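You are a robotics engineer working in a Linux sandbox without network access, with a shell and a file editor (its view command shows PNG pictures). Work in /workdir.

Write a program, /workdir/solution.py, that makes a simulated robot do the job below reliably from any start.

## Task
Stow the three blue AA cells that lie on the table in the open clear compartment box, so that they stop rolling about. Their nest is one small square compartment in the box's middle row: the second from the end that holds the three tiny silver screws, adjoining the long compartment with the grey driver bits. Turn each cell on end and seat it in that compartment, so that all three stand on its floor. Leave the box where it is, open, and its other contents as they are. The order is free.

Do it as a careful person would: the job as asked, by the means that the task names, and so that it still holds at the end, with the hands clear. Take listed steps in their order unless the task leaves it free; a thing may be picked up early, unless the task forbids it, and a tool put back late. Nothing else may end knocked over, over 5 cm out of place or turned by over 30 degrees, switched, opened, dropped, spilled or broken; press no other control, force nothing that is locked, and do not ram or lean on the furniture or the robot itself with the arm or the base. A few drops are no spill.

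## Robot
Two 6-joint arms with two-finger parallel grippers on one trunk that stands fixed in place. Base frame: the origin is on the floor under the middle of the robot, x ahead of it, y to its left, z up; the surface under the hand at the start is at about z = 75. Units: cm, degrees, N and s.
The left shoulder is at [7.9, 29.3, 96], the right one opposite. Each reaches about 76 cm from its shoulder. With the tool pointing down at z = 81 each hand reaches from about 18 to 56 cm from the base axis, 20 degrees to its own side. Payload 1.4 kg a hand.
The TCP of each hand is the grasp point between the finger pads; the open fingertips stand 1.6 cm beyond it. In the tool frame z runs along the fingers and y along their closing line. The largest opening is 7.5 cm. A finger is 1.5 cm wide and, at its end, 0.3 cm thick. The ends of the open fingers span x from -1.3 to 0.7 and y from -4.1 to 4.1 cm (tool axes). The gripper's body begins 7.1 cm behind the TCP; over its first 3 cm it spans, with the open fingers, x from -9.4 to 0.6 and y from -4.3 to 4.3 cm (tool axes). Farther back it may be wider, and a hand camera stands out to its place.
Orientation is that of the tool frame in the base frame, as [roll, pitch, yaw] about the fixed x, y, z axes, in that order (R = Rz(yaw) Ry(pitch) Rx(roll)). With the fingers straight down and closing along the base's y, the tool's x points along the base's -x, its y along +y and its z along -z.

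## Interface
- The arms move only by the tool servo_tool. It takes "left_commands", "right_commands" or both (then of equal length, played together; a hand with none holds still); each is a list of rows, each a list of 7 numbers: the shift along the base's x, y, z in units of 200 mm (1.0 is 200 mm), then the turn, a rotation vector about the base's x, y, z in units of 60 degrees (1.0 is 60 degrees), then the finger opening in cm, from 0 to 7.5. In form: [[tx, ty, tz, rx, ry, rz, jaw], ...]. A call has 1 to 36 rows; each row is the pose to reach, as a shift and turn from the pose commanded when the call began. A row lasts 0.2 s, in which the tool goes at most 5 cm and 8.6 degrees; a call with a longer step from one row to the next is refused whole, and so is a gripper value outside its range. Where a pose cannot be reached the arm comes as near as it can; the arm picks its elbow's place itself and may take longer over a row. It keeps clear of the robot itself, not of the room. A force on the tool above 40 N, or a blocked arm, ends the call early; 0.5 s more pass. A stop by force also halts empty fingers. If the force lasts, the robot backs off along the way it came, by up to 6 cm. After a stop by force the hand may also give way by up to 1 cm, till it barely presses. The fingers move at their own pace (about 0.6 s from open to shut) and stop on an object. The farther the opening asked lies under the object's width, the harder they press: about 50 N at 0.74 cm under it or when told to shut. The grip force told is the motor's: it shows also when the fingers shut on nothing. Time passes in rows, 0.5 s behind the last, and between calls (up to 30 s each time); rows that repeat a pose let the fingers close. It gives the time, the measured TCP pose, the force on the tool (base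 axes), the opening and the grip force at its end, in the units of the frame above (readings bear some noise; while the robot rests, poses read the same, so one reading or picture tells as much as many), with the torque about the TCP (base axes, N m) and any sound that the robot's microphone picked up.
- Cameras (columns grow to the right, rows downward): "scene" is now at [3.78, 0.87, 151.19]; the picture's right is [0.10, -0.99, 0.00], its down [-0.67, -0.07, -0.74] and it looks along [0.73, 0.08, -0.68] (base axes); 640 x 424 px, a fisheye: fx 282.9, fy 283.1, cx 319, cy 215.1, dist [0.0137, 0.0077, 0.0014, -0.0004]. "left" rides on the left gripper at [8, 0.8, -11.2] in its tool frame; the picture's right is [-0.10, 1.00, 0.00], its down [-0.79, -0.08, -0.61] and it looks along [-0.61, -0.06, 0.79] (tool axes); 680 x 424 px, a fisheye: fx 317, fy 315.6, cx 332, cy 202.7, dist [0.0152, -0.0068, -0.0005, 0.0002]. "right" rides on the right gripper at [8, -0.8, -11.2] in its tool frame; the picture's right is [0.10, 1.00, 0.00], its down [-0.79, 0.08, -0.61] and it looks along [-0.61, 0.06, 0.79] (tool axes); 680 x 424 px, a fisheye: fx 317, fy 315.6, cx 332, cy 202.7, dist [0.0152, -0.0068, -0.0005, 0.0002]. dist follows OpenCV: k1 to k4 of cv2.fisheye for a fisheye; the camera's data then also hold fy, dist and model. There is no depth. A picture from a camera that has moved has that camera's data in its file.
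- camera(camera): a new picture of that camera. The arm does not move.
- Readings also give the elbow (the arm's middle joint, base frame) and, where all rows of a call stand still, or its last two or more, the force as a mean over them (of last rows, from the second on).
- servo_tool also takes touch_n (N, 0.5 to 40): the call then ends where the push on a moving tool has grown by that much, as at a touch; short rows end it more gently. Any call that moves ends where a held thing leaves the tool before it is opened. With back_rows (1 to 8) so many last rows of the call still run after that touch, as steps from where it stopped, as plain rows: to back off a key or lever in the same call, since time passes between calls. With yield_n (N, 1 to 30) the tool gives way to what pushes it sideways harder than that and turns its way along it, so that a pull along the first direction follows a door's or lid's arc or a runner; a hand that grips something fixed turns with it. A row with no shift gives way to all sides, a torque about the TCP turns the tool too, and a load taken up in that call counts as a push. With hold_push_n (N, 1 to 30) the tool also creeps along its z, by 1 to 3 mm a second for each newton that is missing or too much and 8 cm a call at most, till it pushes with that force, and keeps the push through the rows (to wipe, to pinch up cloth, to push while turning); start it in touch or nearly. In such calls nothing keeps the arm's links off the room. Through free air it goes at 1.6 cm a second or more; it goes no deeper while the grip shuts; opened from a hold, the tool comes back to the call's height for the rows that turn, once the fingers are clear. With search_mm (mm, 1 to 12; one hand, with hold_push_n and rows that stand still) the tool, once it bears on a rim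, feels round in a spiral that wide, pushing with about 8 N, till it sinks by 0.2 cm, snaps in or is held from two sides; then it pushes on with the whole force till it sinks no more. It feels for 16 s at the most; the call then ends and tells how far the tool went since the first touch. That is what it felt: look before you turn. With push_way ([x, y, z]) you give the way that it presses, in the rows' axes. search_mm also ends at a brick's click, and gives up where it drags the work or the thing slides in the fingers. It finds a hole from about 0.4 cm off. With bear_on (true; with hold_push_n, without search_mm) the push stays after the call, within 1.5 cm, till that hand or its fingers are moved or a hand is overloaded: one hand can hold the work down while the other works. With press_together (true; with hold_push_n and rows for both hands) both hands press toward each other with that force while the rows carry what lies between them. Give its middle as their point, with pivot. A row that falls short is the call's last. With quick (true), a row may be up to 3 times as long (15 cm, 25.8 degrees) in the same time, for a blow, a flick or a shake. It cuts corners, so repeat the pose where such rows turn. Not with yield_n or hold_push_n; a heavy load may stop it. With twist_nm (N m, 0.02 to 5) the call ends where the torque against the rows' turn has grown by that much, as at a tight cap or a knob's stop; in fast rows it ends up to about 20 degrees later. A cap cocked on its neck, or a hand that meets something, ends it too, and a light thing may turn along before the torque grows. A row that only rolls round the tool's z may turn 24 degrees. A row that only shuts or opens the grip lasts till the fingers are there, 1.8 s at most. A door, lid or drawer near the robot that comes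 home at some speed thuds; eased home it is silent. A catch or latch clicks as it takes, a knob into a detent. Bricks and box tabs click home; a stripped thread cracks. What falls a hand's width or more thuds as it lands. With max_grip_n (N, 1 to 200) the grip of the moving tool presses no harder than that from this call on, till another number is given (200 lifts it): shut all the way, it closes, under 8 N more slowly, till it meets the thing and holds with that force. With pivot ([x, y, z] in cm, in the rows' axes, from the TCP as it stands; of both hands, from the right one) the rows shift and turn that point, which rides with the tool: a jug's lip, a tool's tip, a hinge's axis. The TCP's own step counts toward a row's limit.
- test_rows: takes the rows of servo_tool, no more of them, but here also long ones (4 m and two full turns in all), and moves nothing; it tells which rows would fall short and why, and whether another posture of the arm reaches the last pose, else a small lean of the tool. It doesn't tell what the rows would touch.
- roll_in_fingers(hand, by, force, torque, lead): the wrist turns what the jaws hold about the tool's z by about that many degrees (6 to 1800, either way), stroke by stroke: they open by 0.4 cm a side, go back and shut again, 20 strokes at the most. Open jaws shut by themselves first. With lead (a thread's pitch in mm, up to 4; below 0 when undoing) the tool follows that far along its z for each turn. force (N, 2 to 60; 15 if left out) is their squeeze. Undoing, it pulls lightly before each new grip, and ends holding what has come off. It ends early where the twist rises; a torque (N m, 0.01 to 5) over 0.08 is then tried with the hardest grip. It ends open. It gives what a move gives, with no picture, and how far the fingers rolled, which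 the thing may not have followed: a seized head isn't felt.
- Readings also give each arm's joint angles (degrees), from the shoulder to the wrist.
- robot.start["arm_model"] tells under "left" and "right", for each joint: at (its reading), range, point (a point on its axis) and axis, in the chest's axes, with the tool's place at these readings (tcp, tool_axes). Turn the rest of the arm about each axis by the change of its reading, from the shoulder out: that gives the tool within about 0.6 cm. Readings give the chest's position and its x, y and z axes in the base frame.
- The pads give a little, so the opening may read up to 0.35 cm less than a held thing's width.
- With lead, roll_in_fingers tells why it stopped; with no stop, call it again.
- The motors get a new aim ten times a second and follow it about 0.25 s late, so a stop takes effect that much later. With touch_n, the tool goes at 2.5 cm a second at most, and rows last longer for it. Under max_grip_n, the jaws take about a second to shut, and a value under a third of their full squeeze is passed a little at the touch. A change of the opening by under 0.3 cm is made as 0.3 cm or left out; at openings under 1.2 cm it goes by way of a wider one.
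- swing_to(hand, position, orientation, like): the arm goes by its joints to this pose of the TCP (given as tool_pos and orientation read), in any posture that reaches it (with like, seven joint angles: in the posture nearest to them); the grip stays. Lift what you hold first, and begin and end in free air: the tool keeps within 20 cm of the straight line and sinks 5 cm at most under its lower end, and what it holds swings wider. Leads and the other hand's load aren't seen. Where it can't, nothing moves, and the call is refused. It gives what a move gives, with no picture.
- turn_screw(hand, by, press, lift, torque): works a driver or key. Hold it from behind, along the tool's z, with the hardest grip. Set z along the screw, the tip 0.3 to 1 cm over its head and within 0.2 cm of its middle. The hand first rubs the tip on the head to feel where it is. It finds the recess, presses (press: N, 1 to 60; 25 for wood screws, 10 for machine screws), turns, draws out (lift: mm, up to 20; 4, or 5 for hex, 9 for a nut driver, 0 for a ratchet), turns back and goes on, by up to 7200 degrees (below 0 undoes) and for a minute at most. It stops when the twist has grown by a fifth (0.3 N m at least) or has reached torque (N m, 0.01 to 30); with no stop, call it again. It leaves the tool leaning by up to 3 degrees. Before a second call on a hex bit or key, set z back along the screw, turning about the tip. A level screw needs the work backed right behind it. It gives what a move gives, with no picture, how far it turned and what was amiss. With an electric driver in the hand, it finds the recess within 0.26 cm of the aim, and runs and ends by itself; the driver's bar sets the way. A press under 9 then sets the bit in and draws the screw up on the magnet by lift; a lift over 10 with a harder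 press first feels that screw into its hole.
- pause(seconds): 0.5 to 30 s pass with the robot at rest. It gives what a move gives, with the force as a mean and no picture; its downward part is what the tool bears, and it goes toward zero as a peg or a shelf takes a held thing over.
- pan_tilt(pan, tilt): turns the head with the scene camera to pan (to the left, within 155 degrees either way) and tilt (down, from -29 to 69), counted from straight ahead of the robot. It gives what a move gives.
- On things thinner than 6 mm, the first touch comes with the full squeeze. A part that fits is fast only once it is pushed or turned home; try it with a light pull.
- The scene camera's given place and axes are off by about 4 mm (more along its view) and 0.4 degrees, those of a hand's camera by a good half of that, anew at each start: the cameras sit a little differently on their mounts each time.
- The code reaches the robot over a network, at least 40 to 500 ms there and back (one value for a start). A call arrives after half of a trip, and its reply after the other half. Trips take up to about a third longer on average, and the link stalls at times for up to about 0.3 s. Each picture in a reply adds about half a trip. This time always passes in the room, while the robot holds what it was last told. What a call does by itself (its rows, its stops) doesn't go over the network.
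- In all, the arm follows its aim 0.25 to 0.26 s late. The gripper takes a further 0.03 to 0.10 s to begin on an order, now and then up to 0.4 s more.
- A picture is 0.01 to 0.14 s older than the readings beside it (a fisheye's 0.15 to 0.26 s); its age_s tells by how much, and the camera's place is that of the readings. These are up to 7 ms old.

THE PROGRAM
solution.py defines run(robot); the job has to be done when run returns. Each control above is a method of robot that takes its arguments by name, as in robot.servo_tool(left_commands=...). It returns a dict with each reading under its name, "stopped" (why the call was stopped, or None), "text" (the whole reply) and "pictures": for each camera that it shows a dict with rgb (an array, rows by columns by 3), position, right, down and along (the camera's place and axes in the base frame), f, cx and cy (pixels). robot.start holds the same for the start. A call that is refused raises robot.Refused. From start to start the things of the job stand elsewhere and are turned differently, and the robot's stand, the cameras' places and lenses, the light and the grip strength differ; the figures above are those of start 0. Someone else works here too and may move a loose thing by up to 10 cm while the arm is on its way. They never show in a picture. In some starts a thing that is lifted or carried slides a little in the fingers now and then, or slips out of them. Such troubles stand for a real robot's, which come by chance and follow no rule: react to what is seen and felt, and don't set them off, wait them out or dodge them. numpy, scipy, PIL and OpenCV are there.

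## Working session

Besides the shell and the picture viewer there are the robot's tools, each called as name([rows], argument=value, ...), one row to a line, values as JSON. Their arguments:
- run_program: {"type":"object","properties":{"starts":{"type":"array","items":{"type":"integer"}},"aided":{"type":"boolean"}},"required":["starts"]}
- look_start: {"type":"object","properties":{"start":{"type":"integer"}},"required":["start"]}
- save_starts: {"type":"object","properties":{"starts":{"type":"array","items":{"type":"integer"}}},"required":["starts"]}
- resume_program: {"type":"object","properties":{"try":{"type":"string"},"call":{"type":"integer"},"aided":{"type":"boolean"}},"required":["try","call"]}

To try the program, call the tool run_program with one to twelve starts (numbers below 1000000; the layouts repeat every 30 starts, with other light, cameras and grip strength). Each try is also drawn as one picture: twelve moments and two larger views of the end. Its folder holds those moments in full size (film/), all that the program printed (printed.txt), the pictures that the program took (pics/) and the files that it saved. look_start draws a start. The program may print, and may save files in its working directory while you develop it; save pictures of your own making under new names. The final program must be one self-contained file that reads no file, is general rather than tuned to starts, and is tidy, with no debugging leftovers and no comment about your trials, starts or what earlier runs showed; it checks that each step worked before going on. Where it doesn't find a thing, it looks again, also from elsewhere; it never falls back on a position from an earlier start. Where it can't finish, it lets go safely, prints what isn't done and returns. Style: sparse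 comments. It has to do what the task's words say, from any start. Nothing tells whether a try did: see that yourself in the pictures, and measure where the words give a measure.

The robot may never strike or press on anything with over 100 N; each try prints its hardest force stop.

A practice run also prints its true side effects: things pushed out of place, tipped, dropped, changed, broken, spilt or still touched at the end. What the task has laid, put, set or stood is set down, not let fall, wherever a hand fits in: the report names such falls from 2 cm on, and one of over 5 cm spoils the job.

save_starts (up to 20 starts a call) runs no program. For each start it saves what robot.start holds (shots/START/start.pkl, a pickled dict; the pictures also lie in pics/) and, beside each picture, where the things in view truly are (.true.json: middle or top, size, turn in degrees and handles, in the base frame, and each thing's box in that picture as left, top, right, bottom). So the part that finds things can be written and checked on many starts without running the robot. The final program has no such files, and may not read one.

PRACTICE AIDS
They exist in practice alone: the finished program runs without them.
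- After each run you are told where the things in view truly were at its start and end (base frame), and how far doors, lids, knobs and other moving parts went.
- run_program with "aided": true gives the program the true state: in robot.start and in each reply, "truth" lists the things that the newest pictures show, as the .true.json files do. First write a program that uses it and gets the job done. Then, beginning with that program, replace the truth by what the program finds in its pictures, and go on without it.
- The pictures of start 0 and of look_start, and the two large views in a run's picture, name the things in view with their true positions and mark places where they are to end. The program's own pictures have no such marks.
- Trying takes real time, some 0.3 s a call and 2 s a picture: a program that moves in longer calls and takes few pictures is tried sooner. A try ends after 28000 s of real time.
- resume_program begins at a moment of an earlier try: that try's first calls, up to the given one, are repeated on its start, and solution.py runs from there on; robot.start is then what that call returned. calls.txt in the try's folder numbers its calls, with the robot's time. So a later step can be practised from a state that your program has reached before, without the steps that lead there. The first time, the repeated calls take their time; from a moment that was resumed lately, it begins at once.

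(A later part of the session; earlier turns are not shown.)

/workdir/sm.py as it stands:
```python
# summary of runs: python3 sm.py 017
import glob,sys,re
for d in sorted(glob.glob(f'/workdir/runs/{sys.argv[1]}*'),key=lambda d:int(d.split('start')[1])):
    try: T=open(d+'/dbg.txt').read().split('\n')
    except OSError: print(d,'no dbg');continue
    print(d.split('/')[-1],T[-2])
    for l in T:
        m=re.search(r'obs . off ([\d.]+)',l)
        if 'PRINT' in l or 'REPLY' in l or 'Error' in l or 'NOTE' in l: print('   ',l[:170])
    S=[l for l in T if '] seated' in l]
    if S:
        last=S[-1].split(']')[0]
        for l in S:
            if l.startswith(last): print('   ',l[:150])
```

run_program(starts=[24,25,26,28,29,2], aided=true)

```text
start 24: the program ran to its end; ended at 647 s after 348 calls; force stops 0; side effects: none; picture: runs/023_start24/film.png
truly, at the start (base frame, cm): aa battery middle [46.4, 17.4, 75.7], turned 120.0 degrees; spare compartment top [42.9, -16.6, 75.2], turned 90.0 degrees; aa battery middle [37.9, -33.7, 75.7], turned -8.0 degrees; aa battery middle [28.2, 18.0, 75.7], turned -74.0 degrees; flat driver bit middle [37.1, -17.4, 75.5], turned -90.0 degrees; cross driver bit middle [37.1, -16.4, 75.5], turned -92.0 degrees; bit holder middle [35.9, -15.1, 75.6], turned 88.0 degrees; servo lead hank middle [49.6, -20.2, 76.7], turned 90.0 degrees; black screw middle [35.0, -12.2, 75.5], turned 44.0 degrees; compartment box middle [41.8, -10.0, 76.9], turned 90.0 degrees; black screw middle [37.4, -10.7, 75.5], turned 83.0 degrees; servo lead hank middle [49.6, -13.9, 76.4], turned 90.0 degrees; steel bolt middle [35.8, -9.3, 75.4], turned 96.0 degrees; steel bolt middle [35.5, -8.9, 75.4], turned -83.0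 degrees; hex nut middle [36.2, 2.0, 75.4], turned 176.0 degrees; hex nut middle [34.6, 1.6, 75.4], turned 130.0 degrees
truly, at the end (base frame, cm): aa battery middle [42.8, -15.7, 77.7], turned 168.0 degrees; spare compartment top [42.9, -16.7, 75.2], turned 90.0 degrees; aa battery middle [41.9, -17.6, 77.7], turned 163.0 degrees; aa battery middle [43.5, -18.0, 77.7], turned 164.0 degrees; rudder middle [58.4, 50.7, 90.6], turned to 0.0 degrees (shut 0.0, open 25.0); flat driver bit middle [37.1, -17.4, 75.5], turned -90.0 degrees; cross driver bit middle [37.1, -16.4, 75.5], turned -92.0 degrees; elevator middle [59.1, 50.9, 84.2], turned to -0.0 degrees (shut 0.0, open 25.0); bit holder middle [35.9, -15.1, 75.7], turned 88.0 degrees; servo lead hank middle [49.6, -20.2, 76.7], turned 90.0 degrees; black screw middle [35.0, -12.2, 75.5], turned 44.0 degrees; black screw middle [37.4, -10.7, 75.5], turned 83.0 degrees; pliers middle [60.8, -51.7, 75.8], turned -118.0 degrees; steel bolt middle [35.8, -9.3, 75.5], turned 96.0 degrees; tail wheel middle [60.8, 50.6, 76.3], turned to -0.0 degrees (shut 0.0, open 360.0); steel bolt middle [35.5, -8.9, 75.5], turned -83.0 degrees
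truly, parts that move: rudder turns from 0 (shut) to 25 (open) degrees: 0 at the start, 0 to 0 on the way, 0 at the end; elevator turns from 0 (shut) to 25 (open) degrees: -0 at the start, -0 to -0 on the way, -0 at the end; tail wheel turns from 0 (shut) to 360 (open) degrees: -0 at the start, -0 to -0 on the way, -0 at the end; compartment box lid turns from 0 (shut) to 181 (open) degrees: 181 at the start, 181 to 181 on the way, 181 at the end
Setback: dropped
Setback: dropped
seated 3

start 25: the program ran to its end; ended at 645 s after 396 calls; force stops 0; side effects: none; picture: runs/023_start25/film.png
truly, at the start (base frame, cm): aa battery middle [56.9, 20.6, 75.7], turned 118.0 degrees; spare compartment top [47.9, -11.6, 75.2], turned 90.0 degrees; aa battery middle [38.3, -29.0, 75.7], turned -83.0 degrees; aa battery middle [37.5, 13.2, 75.7], turned 159.0 degrees; flat driver bit middle [42.1, -12.4, 75.5], turned -90.0 degrees; bit holder middle [40.9, -10.1, 75.6], turned 88.0 degrees; cross driver bit middle [42.1, -11.4, 75.5], turned -92.0 degrees; black screw middle [42.4, -5.7, 75.5], turned 83.0 degrees; steel bolt middle [40.8, -4.3, 75.4], turned 96.0 degrees; steel bolt middle [40.5, -3.9, 75.4], turned -83.0 degrees; steel bolt middle [40.7, -2.8, 75.4], turned 94.0 degrees; compartment box middle [46.8, -5.0, 76.9], turned 90.0 degrees; brass bolt middle [41.1, -2.2, 75.4], turned -88.0 degrees; steel bolt middle [40.8, -1.3, 75.4], turned 89.0 degrees; servo lead hank middle [54.6, -15.2, 76.7], turned 90.0 degrees; nylon wing screw middle [40.5, 0.1, 75.5], turned 90.0 degrees
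truly, at the end (base frame, cm): aa battery middle [49.2, -12.5, 77.7], turned 164.0 degrees; spare compartment top [48.0, -11.8, 75.2], turned 90.0 degrees; aa battery middle [46.9, -12.8, 77.7], turned 164.0 degrees; aa battery middle [48.0, -10.6, 77.7], turned 164.0 degrees; rudder middle [63.4, 55.7, 90.6], turned to 0.0 degrees (shut 0.0, open 25.0); flat driver bit middle [42.1, -12.5, 75.5], turned -90.0 degrees; elevator middle [64.1, 55.9, 84.2], turned to -0.0 degrees (shut 0.0, open 25.0); cross driver bit middle [42.2, -11.6, 75.5], turned -91.0 degrees; bit holder middle [41.0, -10.6, 75.7], turned 92.0 degrees; black screw middle [40.0, -7.4, 75.5], turned 44.0 degrees; servo lead hank middle [54.6, -15.3, 76.7], turned 90.0 degrees; hex nut middle [39.6, 6.5, 75.4], turned 130.0 degrees; hex nut middle [41.2, 6.9, 75.4], turned 176.0 degrees; pliers middle [65.8, -46.7, 75.8], turned -118.0 degrees; tail wheel middle [65.8, 55.6, 76.3], turned to -0.0 degrees (shut 0.0, open 360.0)
truly, parts that move: rudder turns from 0 (shut) to 25 (open) degrees: 0 at the start, 0 to 0 on the way, 0 at the end; elevator turns from 0 (shut) to 25 (open) degrees: -0 at the start, -0 to -0 on the way, -0 at the end; compartment box lid turns from 0 (shut) to 181 (open) degrees: 181 at the start, 181 to 181 on the way, 181 at the end; tail wheel turns from 0 (shut) to 360 (open) degrees: -0 at the start, -0 to -0 on the way, -0 at the end
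Setback: dropped
Setback: the right arm stopped: stopped in row 1 (right hand): the held thing left the tool; the commanded pose is now the measured one
Setback: dropped
seated 3

start 26: the program ran to its end; ended at 796 s after 466 calls; force stops 0; side effects: none; picture: runs/023_start26/film.png
truly, at the start (base frame, cm): aa battery middle [49.9, 23.3, 75.7], turned -35.0 degrees; spare compartment top [48.0, -6.6, 75.2], turned 90.0 degrees; aa battery middle [45.0, -35.8, 75.7], turned 59.0 degrees; aa battery middle [40.7, 22.8, 75.7], turned 129.0 degrees; bit holder middle [40.9, -5.1, 75.6], turned 88.0 degrees; flat driver bit middle [42.1, -7.4, 75.5], turned -90.0 degrees; cross driver bit middle [42.1, -6.4, 75.5], turned -92.0 degrees; steel bolt middle [40.8, 0.7, 75.4], turned 96.0 degrees; steel bolt middle [40.5, 1.1, 75.4], turned -83.0 degrees; steel bolt middle [40.7, 2.2, 75.4], turned 94.0 degrees; brass bolt middle [41.1, 2.8, 75.4], turned -88.0 degrees; steel bolt middle [40.8, 3.7, 75.4], turned 89.0 degrees; compartment box middle [46.8, 0.0, 76.9], turned 90.0 degrees; nylon wing screw middle [40.5, 5.1, 75.5], turned 90.0 degrees; nylon wing screw middle [40.7, 6.0, 75.5], turned -90.0 degrees; nylon wing screw middle [40.5, 6.9, 75.5], turned 90.0 degrees
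truly, at the end (base frame, cm): aa battery middle [48.3, -5.3, 77.7], turned 164.0 degrees; spare compartment top [48.0, -6.6, 75.2], turned 90.0 degrees; aa battery middle [47.0, -7.6, 77.7], turned 164.0 degrees; aa battery middle [49.1, -7.5, 77.7], turned 164.0 degrees; hex nut middle [39.6, 11.6, 75.4], turned 130.0 degrees; rudder middle [63.4, 60.7, 90.6], turned to 0.0 degrees (shut 0.0, open 25.0); hex nut middle [39.6, 9.9, 75.4], turned 107.0 degrees; elevator middle [64.1, 60.9, 84.2], turned to -0.0 degrees (shut 0.0, open 25.0); nylon wing screw middle [40.7, 7.8, 75.5], turned -90.0 degrees; nylon wing screw middle [40.5, 6.9, 75.5], turned 90.0 degrees; nylon wing screw middle [40.7, 6.0, 75.5], turned -90.0 degrees; flat driver bit middle [42.1, -7.4, 75.5], turned -90.0 degrees; nylon wing screw middle [40.5, 5.1, 75.5], turned 90.0 degrees; pliers middle [65.8, -41.7, 75.8], turned -118.0 degrees; cross driver bit middle [42.1, -6.4, 75.5], turned -92.0 degrees
truly, parts that move: rudder turns from 0 (shut) to 25 (open) degrees: 0 at the start, 0 to 0 on the way, 0 at the end; elevator turns from 0 (shut) to 25 (open) degrees: -0 at the start, -0 to -0 on the way, -0 at the end; servo tester power button slides from 0 (shut) to 2 (open) mm: -0 at the start, -0 to -0 on the way, -0 at the end; servo tester knob turns from -120 (shut) to 120 (open) degrees: -120 at the start, -120 to -120 on the way, -120 at the end; compartment box lid turns from 0 (shut) to 181 (open) degrees: 181 at the start, 181 to 181 on the way, 181 at the end
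Setback: dropped
Setback: dropped
seated 3

start 28: the program ran to its end; ended at 730 s after 454 calls; force stops 0; side effects: none; picture: runs/023_start28/film.png
truly, at the start (base frame, cm): aa battery middle [55.6, 16.2, 75.7], turned 163.0 degrees; spare compartment top [52.9, -11.6, 75.2], turned 90.0 degrees; aa battery middle [45.4, -23.6, 75.7], turned -38.0 degrees; aa battery middle [49.1, 16.8, 75.7], turned -82.0 degrees; bit holder middle [45.9, -10.1, 75.6], turned 88.0 degrees; steel bolt middle [45.5, -3.9, 75.4], turned -83.0 degrees; cross driver bit middle [47.1, -11.4, 75.5], turned -92.0 degrees; flat driver bit middle [47.1, -12.4, 75.5], turned -90.0 degrees; nylon wing screw middle [45.5, 1.9, 75.5], turned 90.0 degrees; nylon wing screw middle [45.7, 1.0, 75.5], turned -90.0 degrees; nylon wing screw middle [45.7, 2.8, 75.5], turned -90.0 degrees; compartment box middle [51.8, -5.0, 76.9], turned 90.0 degrees; servo lead hank middle [59.6, -8.9, 76.4], turned 90.0 degrees; servo lead hank middle [59.6, -15.2, 76.7], turned 90.0 degrees; servo lead hank middle [59.6, -1.0, 76.4], turned 90.0 degrees; rudder middle [68.4, 55.7, 90.6], turned to 0.0 degrees (shut 0.0, open 25.0)
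truly, at the end (base frame, cm): aa battery middle [52.9, -10.4, 77.7], turned 164.0 degrees; spare compartment top [52.8, -11.6, 75.2], turned 90.0 degrees; aa battery middle [51.7, -12.6, 77.7], turned 164.0 degrees; aa battery middle [53.6, -12.5, 77.7], turned 164.0 degrees; short screw middle [45.7, -16.6, 75.4], turned 141.0 degrees; short screw middle [47.8, -16.3, 75.4], turned -7.0 degrees; short screw middle [46.8, -15.5, 75.4], turned -81.0 degrees; flat driver bit middle [47.0, -12.3, 75.5], turned -91.0 degrees; rudder middle [68.4, 55.7, 90.6], turned to 0.0 degrees (shut 0.0, open 25.0); cross driver bit middle [47.1, -11.3, 75.5], turned -92.0 degrees; bit holder middle [45.9, -10.2, 75.7], turned 88.0 degrees; elevator middle [69.1, 55.9, 84.2], turned to -0.0 degrees (shut 0.0, open 25.0); black screw middle [44.9, -7.2, 75.5], turned 43.0 degrees; hex nut middle [44.6, 6.7, 75.4], turned 130.0 degrees
truly, parts that move: rudder turns from 0 (shut) to 25 (open) degrees: 0 at the start, 0 to 0 on the way, 0 at the end; compartment box lid turns from 0 (shut) to 181 (open) degrees: 181 at the start, 181 to 181 on the way, 181 at the end; elevator turns from 0 (shut) to 25 (open) degrees: -0 at the start, -0 to -0 on the way, -0 at the end
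Setback: dropped
Setback: the jaws missed the cell
Setback: dropped
seated 3

start 29: the program ran to its end; ended at 856 s after 464 calls; force stops 0; side effects: none; picture: runs/023_start29/film.png
truly, at the start (base frame, cm): aa battery middle [54.0, 17.8, 75.7], turned -155.0 degrees; spare compartment top [48.0, -6.6, 75.2], turned 90.0 degrees; aa battery middle [47.3, -20.1, 75.7], turned -35.0 degrees; aa battery middle [33.0, 18.6, 75.7], turned 65.0 degrees; bit holder middle [40.9, -5.1, 75.6], turned 88.0 degrees; flat driver bit middle [42.1, -7.4, 75.5], turned -90.0 degrees; cross driver bit middle [42.1, -6.4, 75.5], turned -92.0 degrees; steel bolt middle [40.5, 1.1, 75.4], turned -83.0 degrees; steel bolt middle [40.7, 2.2, 75.4], turned 94.0 degrees; brass bolt middle [41.1, 2.8, 75.4], turned -88.0 degrees; steel bolt middle [40.8, 3.7, 75.4], turned 89.0 degrees; nylon wing screw middle [40.5, 5.1, 75.5], turned 90.0 degrees; compartment box middle [46.8, 0.0, 76.9], turned 90.0 degrees; nylon wing screw middle [40.5, 6.9, 75.5], turned 90.0 degrees; nylon wing screw middle [40.7, 7.8, 75.5], turned -90.0 degrees; servo lead hank middle [54.6, -10.2, 76.7], turned 90.0 degrees
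truly, at the end (base frame, cm): aa battery middle [48.0, -5.9, 77.7], turned -104.0 degrees; spare compartment top [47.9, -6.6, 75.2], turned 90.0 degrees; aa battery middle [47.2, -7.5, 77.7], turned 164.0 degrees; aa battery middle [49.2, -7.4, 77.7], turned 164.0 degrees; hex nut middle [41.2, 12.0, 75.4], turned 176.0 degrees; rudder middle [63.4, 60.7, 90.6], turned to 0.0 degrees (shut 0.0, open 25.0); hex nut middle [41.2, 10.3, 75.4], turned 153.0 degrees; elevator middle [64.1, 60.9, 84.2], turned to -0.0 degrees (shut 0.0, open 25.0); nylon wing screw middle [40.7, 7.8, 75.5], turned -90.0 degrees; flat driver bit middle [42.1, -7.4, 75.5], turned -90.0 degrees; nylon wing screw middle [40.5, 6.9, 75.5], turned 90.0 degrees; cross driver bit middle [42.1, -6.4, 75.5], turned -92.0 degrees; pliers middle [65.8, -41.7, 75.8], turned -118.0 degrees; bit holder middle [40.9, -5.1, 75.7], turned 88.0 degrees; nylon wing screw middle [40.7, 6.0, 75.5], turned -90.0 degrees
truly, parts that move: rudder turns from 0 (shut) to 25 (open) degrees: 0 at the start, 0 to 0 on the way, 0 at the end; elevator turns from 0 (shut) to 25 (open) degrees: -0 at the start, -0 to -0 on the way, -0 at the end; compartment box lid turns from 0 (shut) to 181 (open) degrees: 181 at the start, 181 to 181 on the way, 181 at the end; left box catch turns from 0 (shut) to 80 (open) degrees: 80 at the start, 80 to 80 on the way, 80 at the end; kitchen scale tare button slides from 0 (shut) to 2 (open) mm: -0 at the start, -0 to -0 on the way, -0 at the end
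Setback: dropped
Setback: dropped
Setback: the jaws missed the cell
seated 3

start 2: the program ran to its end; ended at 660 s after 391 calls; force stops 0; side effects: none; picture: runs/023_start2/film.png
truly, at the start (base frame, cm): aa battery middle [54.3, 24.3, 75.7], turned -29.0 degrees; spare compartment top [52.9, -11.6, 75.2], turned 90.0 degrees; aa battery middle [56.0, -29.0, 75.7], turned -55.0 degrees; aa battery middle [40.1, 21.0, 75.7], turned 93.0 degrees; bit holder middle [45.9, -10.1, 75.6], turned 88.0 degrees; steel bolt middle [45.5, -3.9, 75.4], turned -83.0 degrees; steel bolt middle [45.8, -1.3, 75.4], turned 89.0 degrees; nylon wing screw middle [45.5, 0.1, 75.5], turned 90.0 degrees; nylon wing screw middle [45.5, 1.9, 75.5], turned 90.0 degrees; cross driver bit middle [47.1, -11.4, 75.5], turned -92.0 degrees; nylon wing screw middle [45.7, 1.0, 75.5], turned -90.0 degrees; flat driver bit middle [47.1, -12.4, 75.5], turned -90.0 degrees; nylon wing screw middle [45.7, 2.8, 75.5], turned -90.0 degrees; compartment box middle [51.8, -5.0, 76.9], turned 90.0 degrees; rudder middle [68.4, 55.7, 90.6], turned to 0.0 degrees (shut 0.0, open 25.0); elevator middle [69.1, 55.9, 84.2], turned to -0.0 degrees (shut 0.0, open 25.0)
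truly, at the end (base frame, cm): aa battery middle [52.5, -10.3, 77.7], turned 96.0 degrees; spare compartment top [52.9, -11.6, 75.2], turned 90.0 degrees; aa battery middle [51.8, -12.6, 77.7], turned 164.0 degrees; aa battery middle [53.9, -12.7, 77.7], turned 164.0 degrees; flat driver bit middle [47.1, -12.4, 75.5], turned -90.0 degrees; cross driver bit middle [47.1, -11.4, 75.5], turned -92.0 degrees; bit holder middle [45.9, -10.1, 75.7], turned 88.0 degrees; rudder middle [68.4, 55.7, 90.6], turned to 0.0 degrees (shut 0.0, open 25.0); black screw middle [45.0, -7.2, 75.5], turned 44.0 degrees; elevator middle [69.1, 55.9, 84.2], turned to -0.0 degrees (shut 0.0, open 25.0); hex nut middle [44.6, 6.6, 75.4], turned 130.0 degrees; hex nut middle [46.2, 7.0, 75.4], turned 176.0 degrees
truly, parts that move: rudder turns from 0 (shut) to 25 (open) degrees: 0 at the start, 0 to 0 on the way, 0 at the end; elevator turns from 0 (shut) to 25 (open) degrees: -0 at the start, -0 to -0 on the way, -0 at the end; compartment box lid turns from 0 (shut) to 181 (open) degrees: 181 at the start, 181 to 181 on the way, 181 at the end; left box catch turns from 0 (shut) to 80 (open) degrees: 80 at the start, 80 to 80 on the way, 80 at the end
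Setback: dropped
Setback: dropped
seated 3
```

```bash
cd /workdir && ls && cat build.sh && python3 sm.py 023 | head -150
```

```text
aud.py
build.sh
cal.py
calls.py
clean.py
drop.py
ed.py
kin.py
mkset.py
mont.py
pics
runs
set.pkl
shots
show.py
sm.py
solution.py
src
src_v15
src_v20
st.py
start0
summ.py
t1.py
t10.py
t11.py
t12.py
t13.py
t14.py
t15.py
t16.py
t17.py
t18.py
t19.py
t2.py
t20.py
t21.py
t22.py
t23.py
t24.py
t25.py
t26.py
t27.py
t28.py
t29.py
t3.py
t30.py
t31.py
t32.py
t33.py
t34.py
t35.py
t36.py
t37.py
t4.py
t5.py
t6.py
t7.py
t8.py
t9.py
vis0.py
vis1.py
vis2.py
#!/bin/bash
cd /workdir; cat src/a_vision.py src/b_arm.py src/c_task.py > clean.py
if [ "$1" = clean ]; then cp clean.py solution.py; else cat clean.py src/z_debug.py > solution.py; fi
python3 -c "import solution"
023_start2 [391 660s] end cpu 34
    [79 146s] NOTE DROP [-0.2  -3.48  0.  ]
    [79 146s] PRINT Setback: dropped
    [90 168s] NOTE stray [-1.16 -4.29 77.62] lean 1+ dir 129 score 0.65 err [ 0.04  0.09 -0.08] yaw 114.0 tilt 90
    [90 168s] NOTE retrieve right [  0.04 -10.81  77.62] att [ 0. 10.] tip [ -0.15 -10.79  78.86] 2.2 room 0.55
    [143 243s] NOTE DROP [ 0.19 -2.06  0.  ]
    [143 243s] PRINT Setback: dropped
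    [152 260s] NOTE stray [-0.05 -4.43 77.82] lean 1+ dir 179 score 0.73 err [-0.05  0.15  0.12] yaw 175.0 tilt 90
    [152 260s] NOTE retrieve right [  1.15 -10.95  77.82] att [45. 20.] tip [  1.02 -11.05  78.83] 2.8 room 0.53
    [389 652s] seated [-0.41  1.22 77.72] lean 3+ dir -162 score 0.85 err [ 0.09 -0.    0.02] yaw 96.0 tilt 90
    [389 652s] seated [ 0.93 -1.14 77.7 ] lean 3+ dir -162 score 0.77 err [0.03 0.04 0.  ] yaw 164.0 tilt 90
    [389 652s] seated [-1.16 -1.08 77.61] lean 1+ dir 107 score 0.75 err [ 0.04 -0.   -0.09] yaw 164.0 tilt 90
023_start24 [348 646s] end cpu 39
    [176 333s] NOTE DROP [-0.3  -0.07  0.  ]
    [176 333s] PRINT Setback: dropped
    [186 354s] NOTE stray [ 4.43 -1.17 77.69] lean 22+ dir -37 score 0.81 err [ 0.03  0.11 -0.11] yaw 144.0 tilt 77
    [186 354s] NOTE retrieve right [ 5.63 -7.69 77.69] att [-36.63   0.  ] tip [ 6.   -7.97 79.24] 2.8 room 0.52
    [243 448s] NOTE DROP [ 0.35 -0.33  0.  ]
    [243 448s] PRINT Setback: dropped
    [345 636s] seated [-0.08  0.9  77.62] lean 2+ dir -118 score 0.80 err [ 0.12  0.08 -0.08] yaw 168.0 tilt 90
    [345 636s] seated [-1.02 -1.03 77.61] lean 1+ dir -39 score 0.75 err [ 0.08  0.05 -0.09] yaw 163.0 tilt 90
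    [345 636s] seated [ 0.5  -1.35 77.6 ] lean 0+ dir -47 score 0.72 err [-0.    0.13 -0.1 ] yaw 164.0 tilt 90
023_start25 [396 644s] end cpu 42
    [75 128s] NOTE DROP [-0.59 -4.81  0.  ]
    [75 128s] PRINT Setback: dropped
    [86 148s] NOTE rejected [ 6.52  5.51 76.6 ] lean 71- dir -94 score 0.41 err [10.02 16.99  0.9 ] yaw 57.0 tilt 156
    [132 214s] REPLY stopped in row 1 (right hand): the held thing left the tool; the commanded pose is now the measured one []
    [132 214s] PRINT Setback: the right arm stopped: stopped in row 1 (right hand): the held thing left the tool; the commanded pose is now the measured one
    [216 367s] NOTE DROP [-0.25 -0.78  0.  ]
    [216 367s] PRINT Setback: dropped
    [226 386s] NOTE stray [-0.71 -5.06 77.6 ] lean 31+ dir -146 score 0.77 err [ 0.09  0.12 -0.1 ] yaw 34.0 tilt 107
    [226 386s] NOTE retrieve right [  0.49 -11.58  77.6 ] att [34.09 40.  ] tip [ -0.18 -12.02  78.57] 2.2 room -0.18
    [393 635s] seated [ 0.04  1.13 77.63] lean 3+ dir -119 score 0.83 err [ 0.04  0.01 -0.07] yaw 164.0 tilt 90
    [393 635s] seated [-1.14 -1.01 77.61] lean 1+ dir -128 score 0.79 err [-0.04  0.07 -0.09] yaw 164.0 tilt 90
    [393 635s] seated [ 1.19 -0.69 77.64] lean 4+ dir -127 score 0.70 err [-0.01  0.09 -0.06] yaw 164.0 tilt 90
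023_start26 [466 796s] end cpu 58
    [271 457s] NOTE DROP [-0.45  0.19  0.  ]
    [271 457s] PRINT Setback: dropped
    [281 478s] NOTE stray [ 0.8   1.76 79.36] lean 89- dir 52 score 0.89 err [-0.6  -0.76 -0.04] yaw -129.0 tilt 141
    [281 478s] NOTE retrieve right [ 2.   -4.76 79.36] att [52.3 10. ] tip [ 1.44 -5.46 78.62] 2.2 room 0.15
    [366 635s] NOTE DROP [ 0.41 -1.34  0.  ]
    [366 635s] PRINT Setback: dropped
    [376 656s] NOTE stray [-0.3  -4.61 77.56] lean 44+ dir -139 score 0.84 err [0.   0.17 0.06] yaw 38.0 tilt 65
    [376 656s] NOTE retrieve right [  0.9  -11.13  77.56] att [40.87  0.  ] tip [  0.29 -11.64  77.24] 2.2 room 0.08
    [463 786s] seated [ 0.36  1.29 77.67] lean 2+ dir -109 score 0.88 err [ 0.06  0.07 -0.03] yaw 164.0 tilt 90
    [463 786s] seated [-0.91 -0.98 77.61] lean 1+ dir -161 score 0.81 err [ 0.09  0.1  -0.09] yaw 164.0 tilt 90
    [463 786s] seated [ 1.1  -0.92 77.63] lean 2+ dir -53 score 0.74 err [-0.    0.06 -0.07] yaw 164.0 tilt 90
023_start28 [454 730s] end cpu 58
    [175 293s] NOTE DROP [-0.74 -1.13  0.  ]
    [175 293s] PRINT Setback: dropped
    [185 313s] NOTE stray [-0.61 -3.61 77.52] lean 37+ dir 139 score 0.77 err [ 0.09  0.07 -0.08] yaw -42.0 tilt 59
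    [185 313s] NOTE retrieve right [  0.59 -10.13  77.52] att [-40.66  30.  ] tip [ 0.32 -9.89 77.63] 2.2 room -0.22
    [199 330s] NOTE creep blocked [ 0.18 -0.12  0.4 ] J3 84
    [202 333s] PRINT Setback: the jaws missed the cell
    [211 352s] NOTE stray [-0.72 -3.54 77.57] lean 34+ dir 140 score 0.88 err [-0.02  0.14 -0.13] yaw -41.0 tilt 64
    [211 352s] NOTE retrieve right [  0.48 -10.06  77.57] att [-40.19  20.  ] tip [-0.22 -9.45 78.56] 2.8 room -0.16
    [360 584s] NOTE DROP [ 0.57 -1.23  0.  ]
    [360 584s] PRINT Setback: dropped
    [370 603s] NOTE stray [-0.81 -4.84 77.58] lean 33+ dir -133 score 0.82 err [ 0.09  0.14 -0.12] yaw 48.0 tilt 61
    [370 603s] NOTE retrieve right [  0.39 -11.36  77.58] att [46.97 30.  ] tip [ -0.29 -12.08  78.71] 2.2 room -0.03
    [451 720s] seated [ 0.04  1.18 77.63] lean 3+ dir -128 score 0.78 err [ 0.04  0.06 -0.07] yaw 164.0 tilt 90
    [451 720s] seated [-1.16 -1.04 77.61] lean 1+ dir 145 score 0.74 err [ 0.04  0.04 -0.09] yaw 164.0 tilt 90
    [451 720s] seated [ 0.76 -0.96 77.61] lean 1+ dir 38 score 0.70 err [ 0.06  0.02 -0.09] yaw 164.0 tilt 90
023_start29 [464 856s] end cpu 61
    [141 270s] NOTE DROP [ 0.67 -1.81  0.  ]
    [141 270s] PRINT Setback: dropped
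    [151 292s] NOTE stray [ 1.11 -3.65 77.73] lean 26+ dir 83 score 0.88 err [ 0.01  0.03 -0.07] yaw -103.0 tilt 63
    [151 292s] NOTE retrieve right [  2.31 -10.17  77.73] att [82.89 40.  ] tip [ 2.41 -9.46 79.13] 2.8 room 0.41
    [346 640s] NOTE DROP [0.19 0.49 0.  ]
    [346 640s] PRINT Setback: dropped
    [356 662s] NOTE stray [-0.07 -0.35 82.59] lean 1+ dir 110 score 0.85 err [ 0.03  0.13 -0.11] yaw -79.0 tilt 90
    [356 662s] NOTE retrieve right [ 1.13 -6.87 82.59] att [ 0. 40.] tip [ 0.38 -6.85 81.51] 2.8 room 2.79
    [371 689s] PRINT Setback: the jaws missed the cell
    [380 708s] NOTE stray [ 3.69  3.68 77.51] lean 38- dir -135 score 0.62 err [ 0.09  0.06 -0.09] yaw -134.0 tilt 128
    [380 708s] NOTE retrieve right [ 4.89 -2.84 77.51] att [44.59 30.  ] tip [ 4.01 -3.68 78.72] 2.2 room -0.00
    [461 846s] seated [-0.71 -0.97 77.62] lean 2+ dir 169 score 0.77 err [ 0.09  0.01 -0.08] yaw 164.0 tilt 90
    [461 846s] seated [-0.01  0.62 77.75] lean 2+ dir 100 score 0.76 err [-0.01  0.    0.05] yaw -104.0 tilt 90
    [461 846s] seated [ 1.26 -0.87 77.61] lean 0+ dir -139 score 0.74 err [ 0.06  0.01 -0.09] yaw 164.0 tilt 90
```

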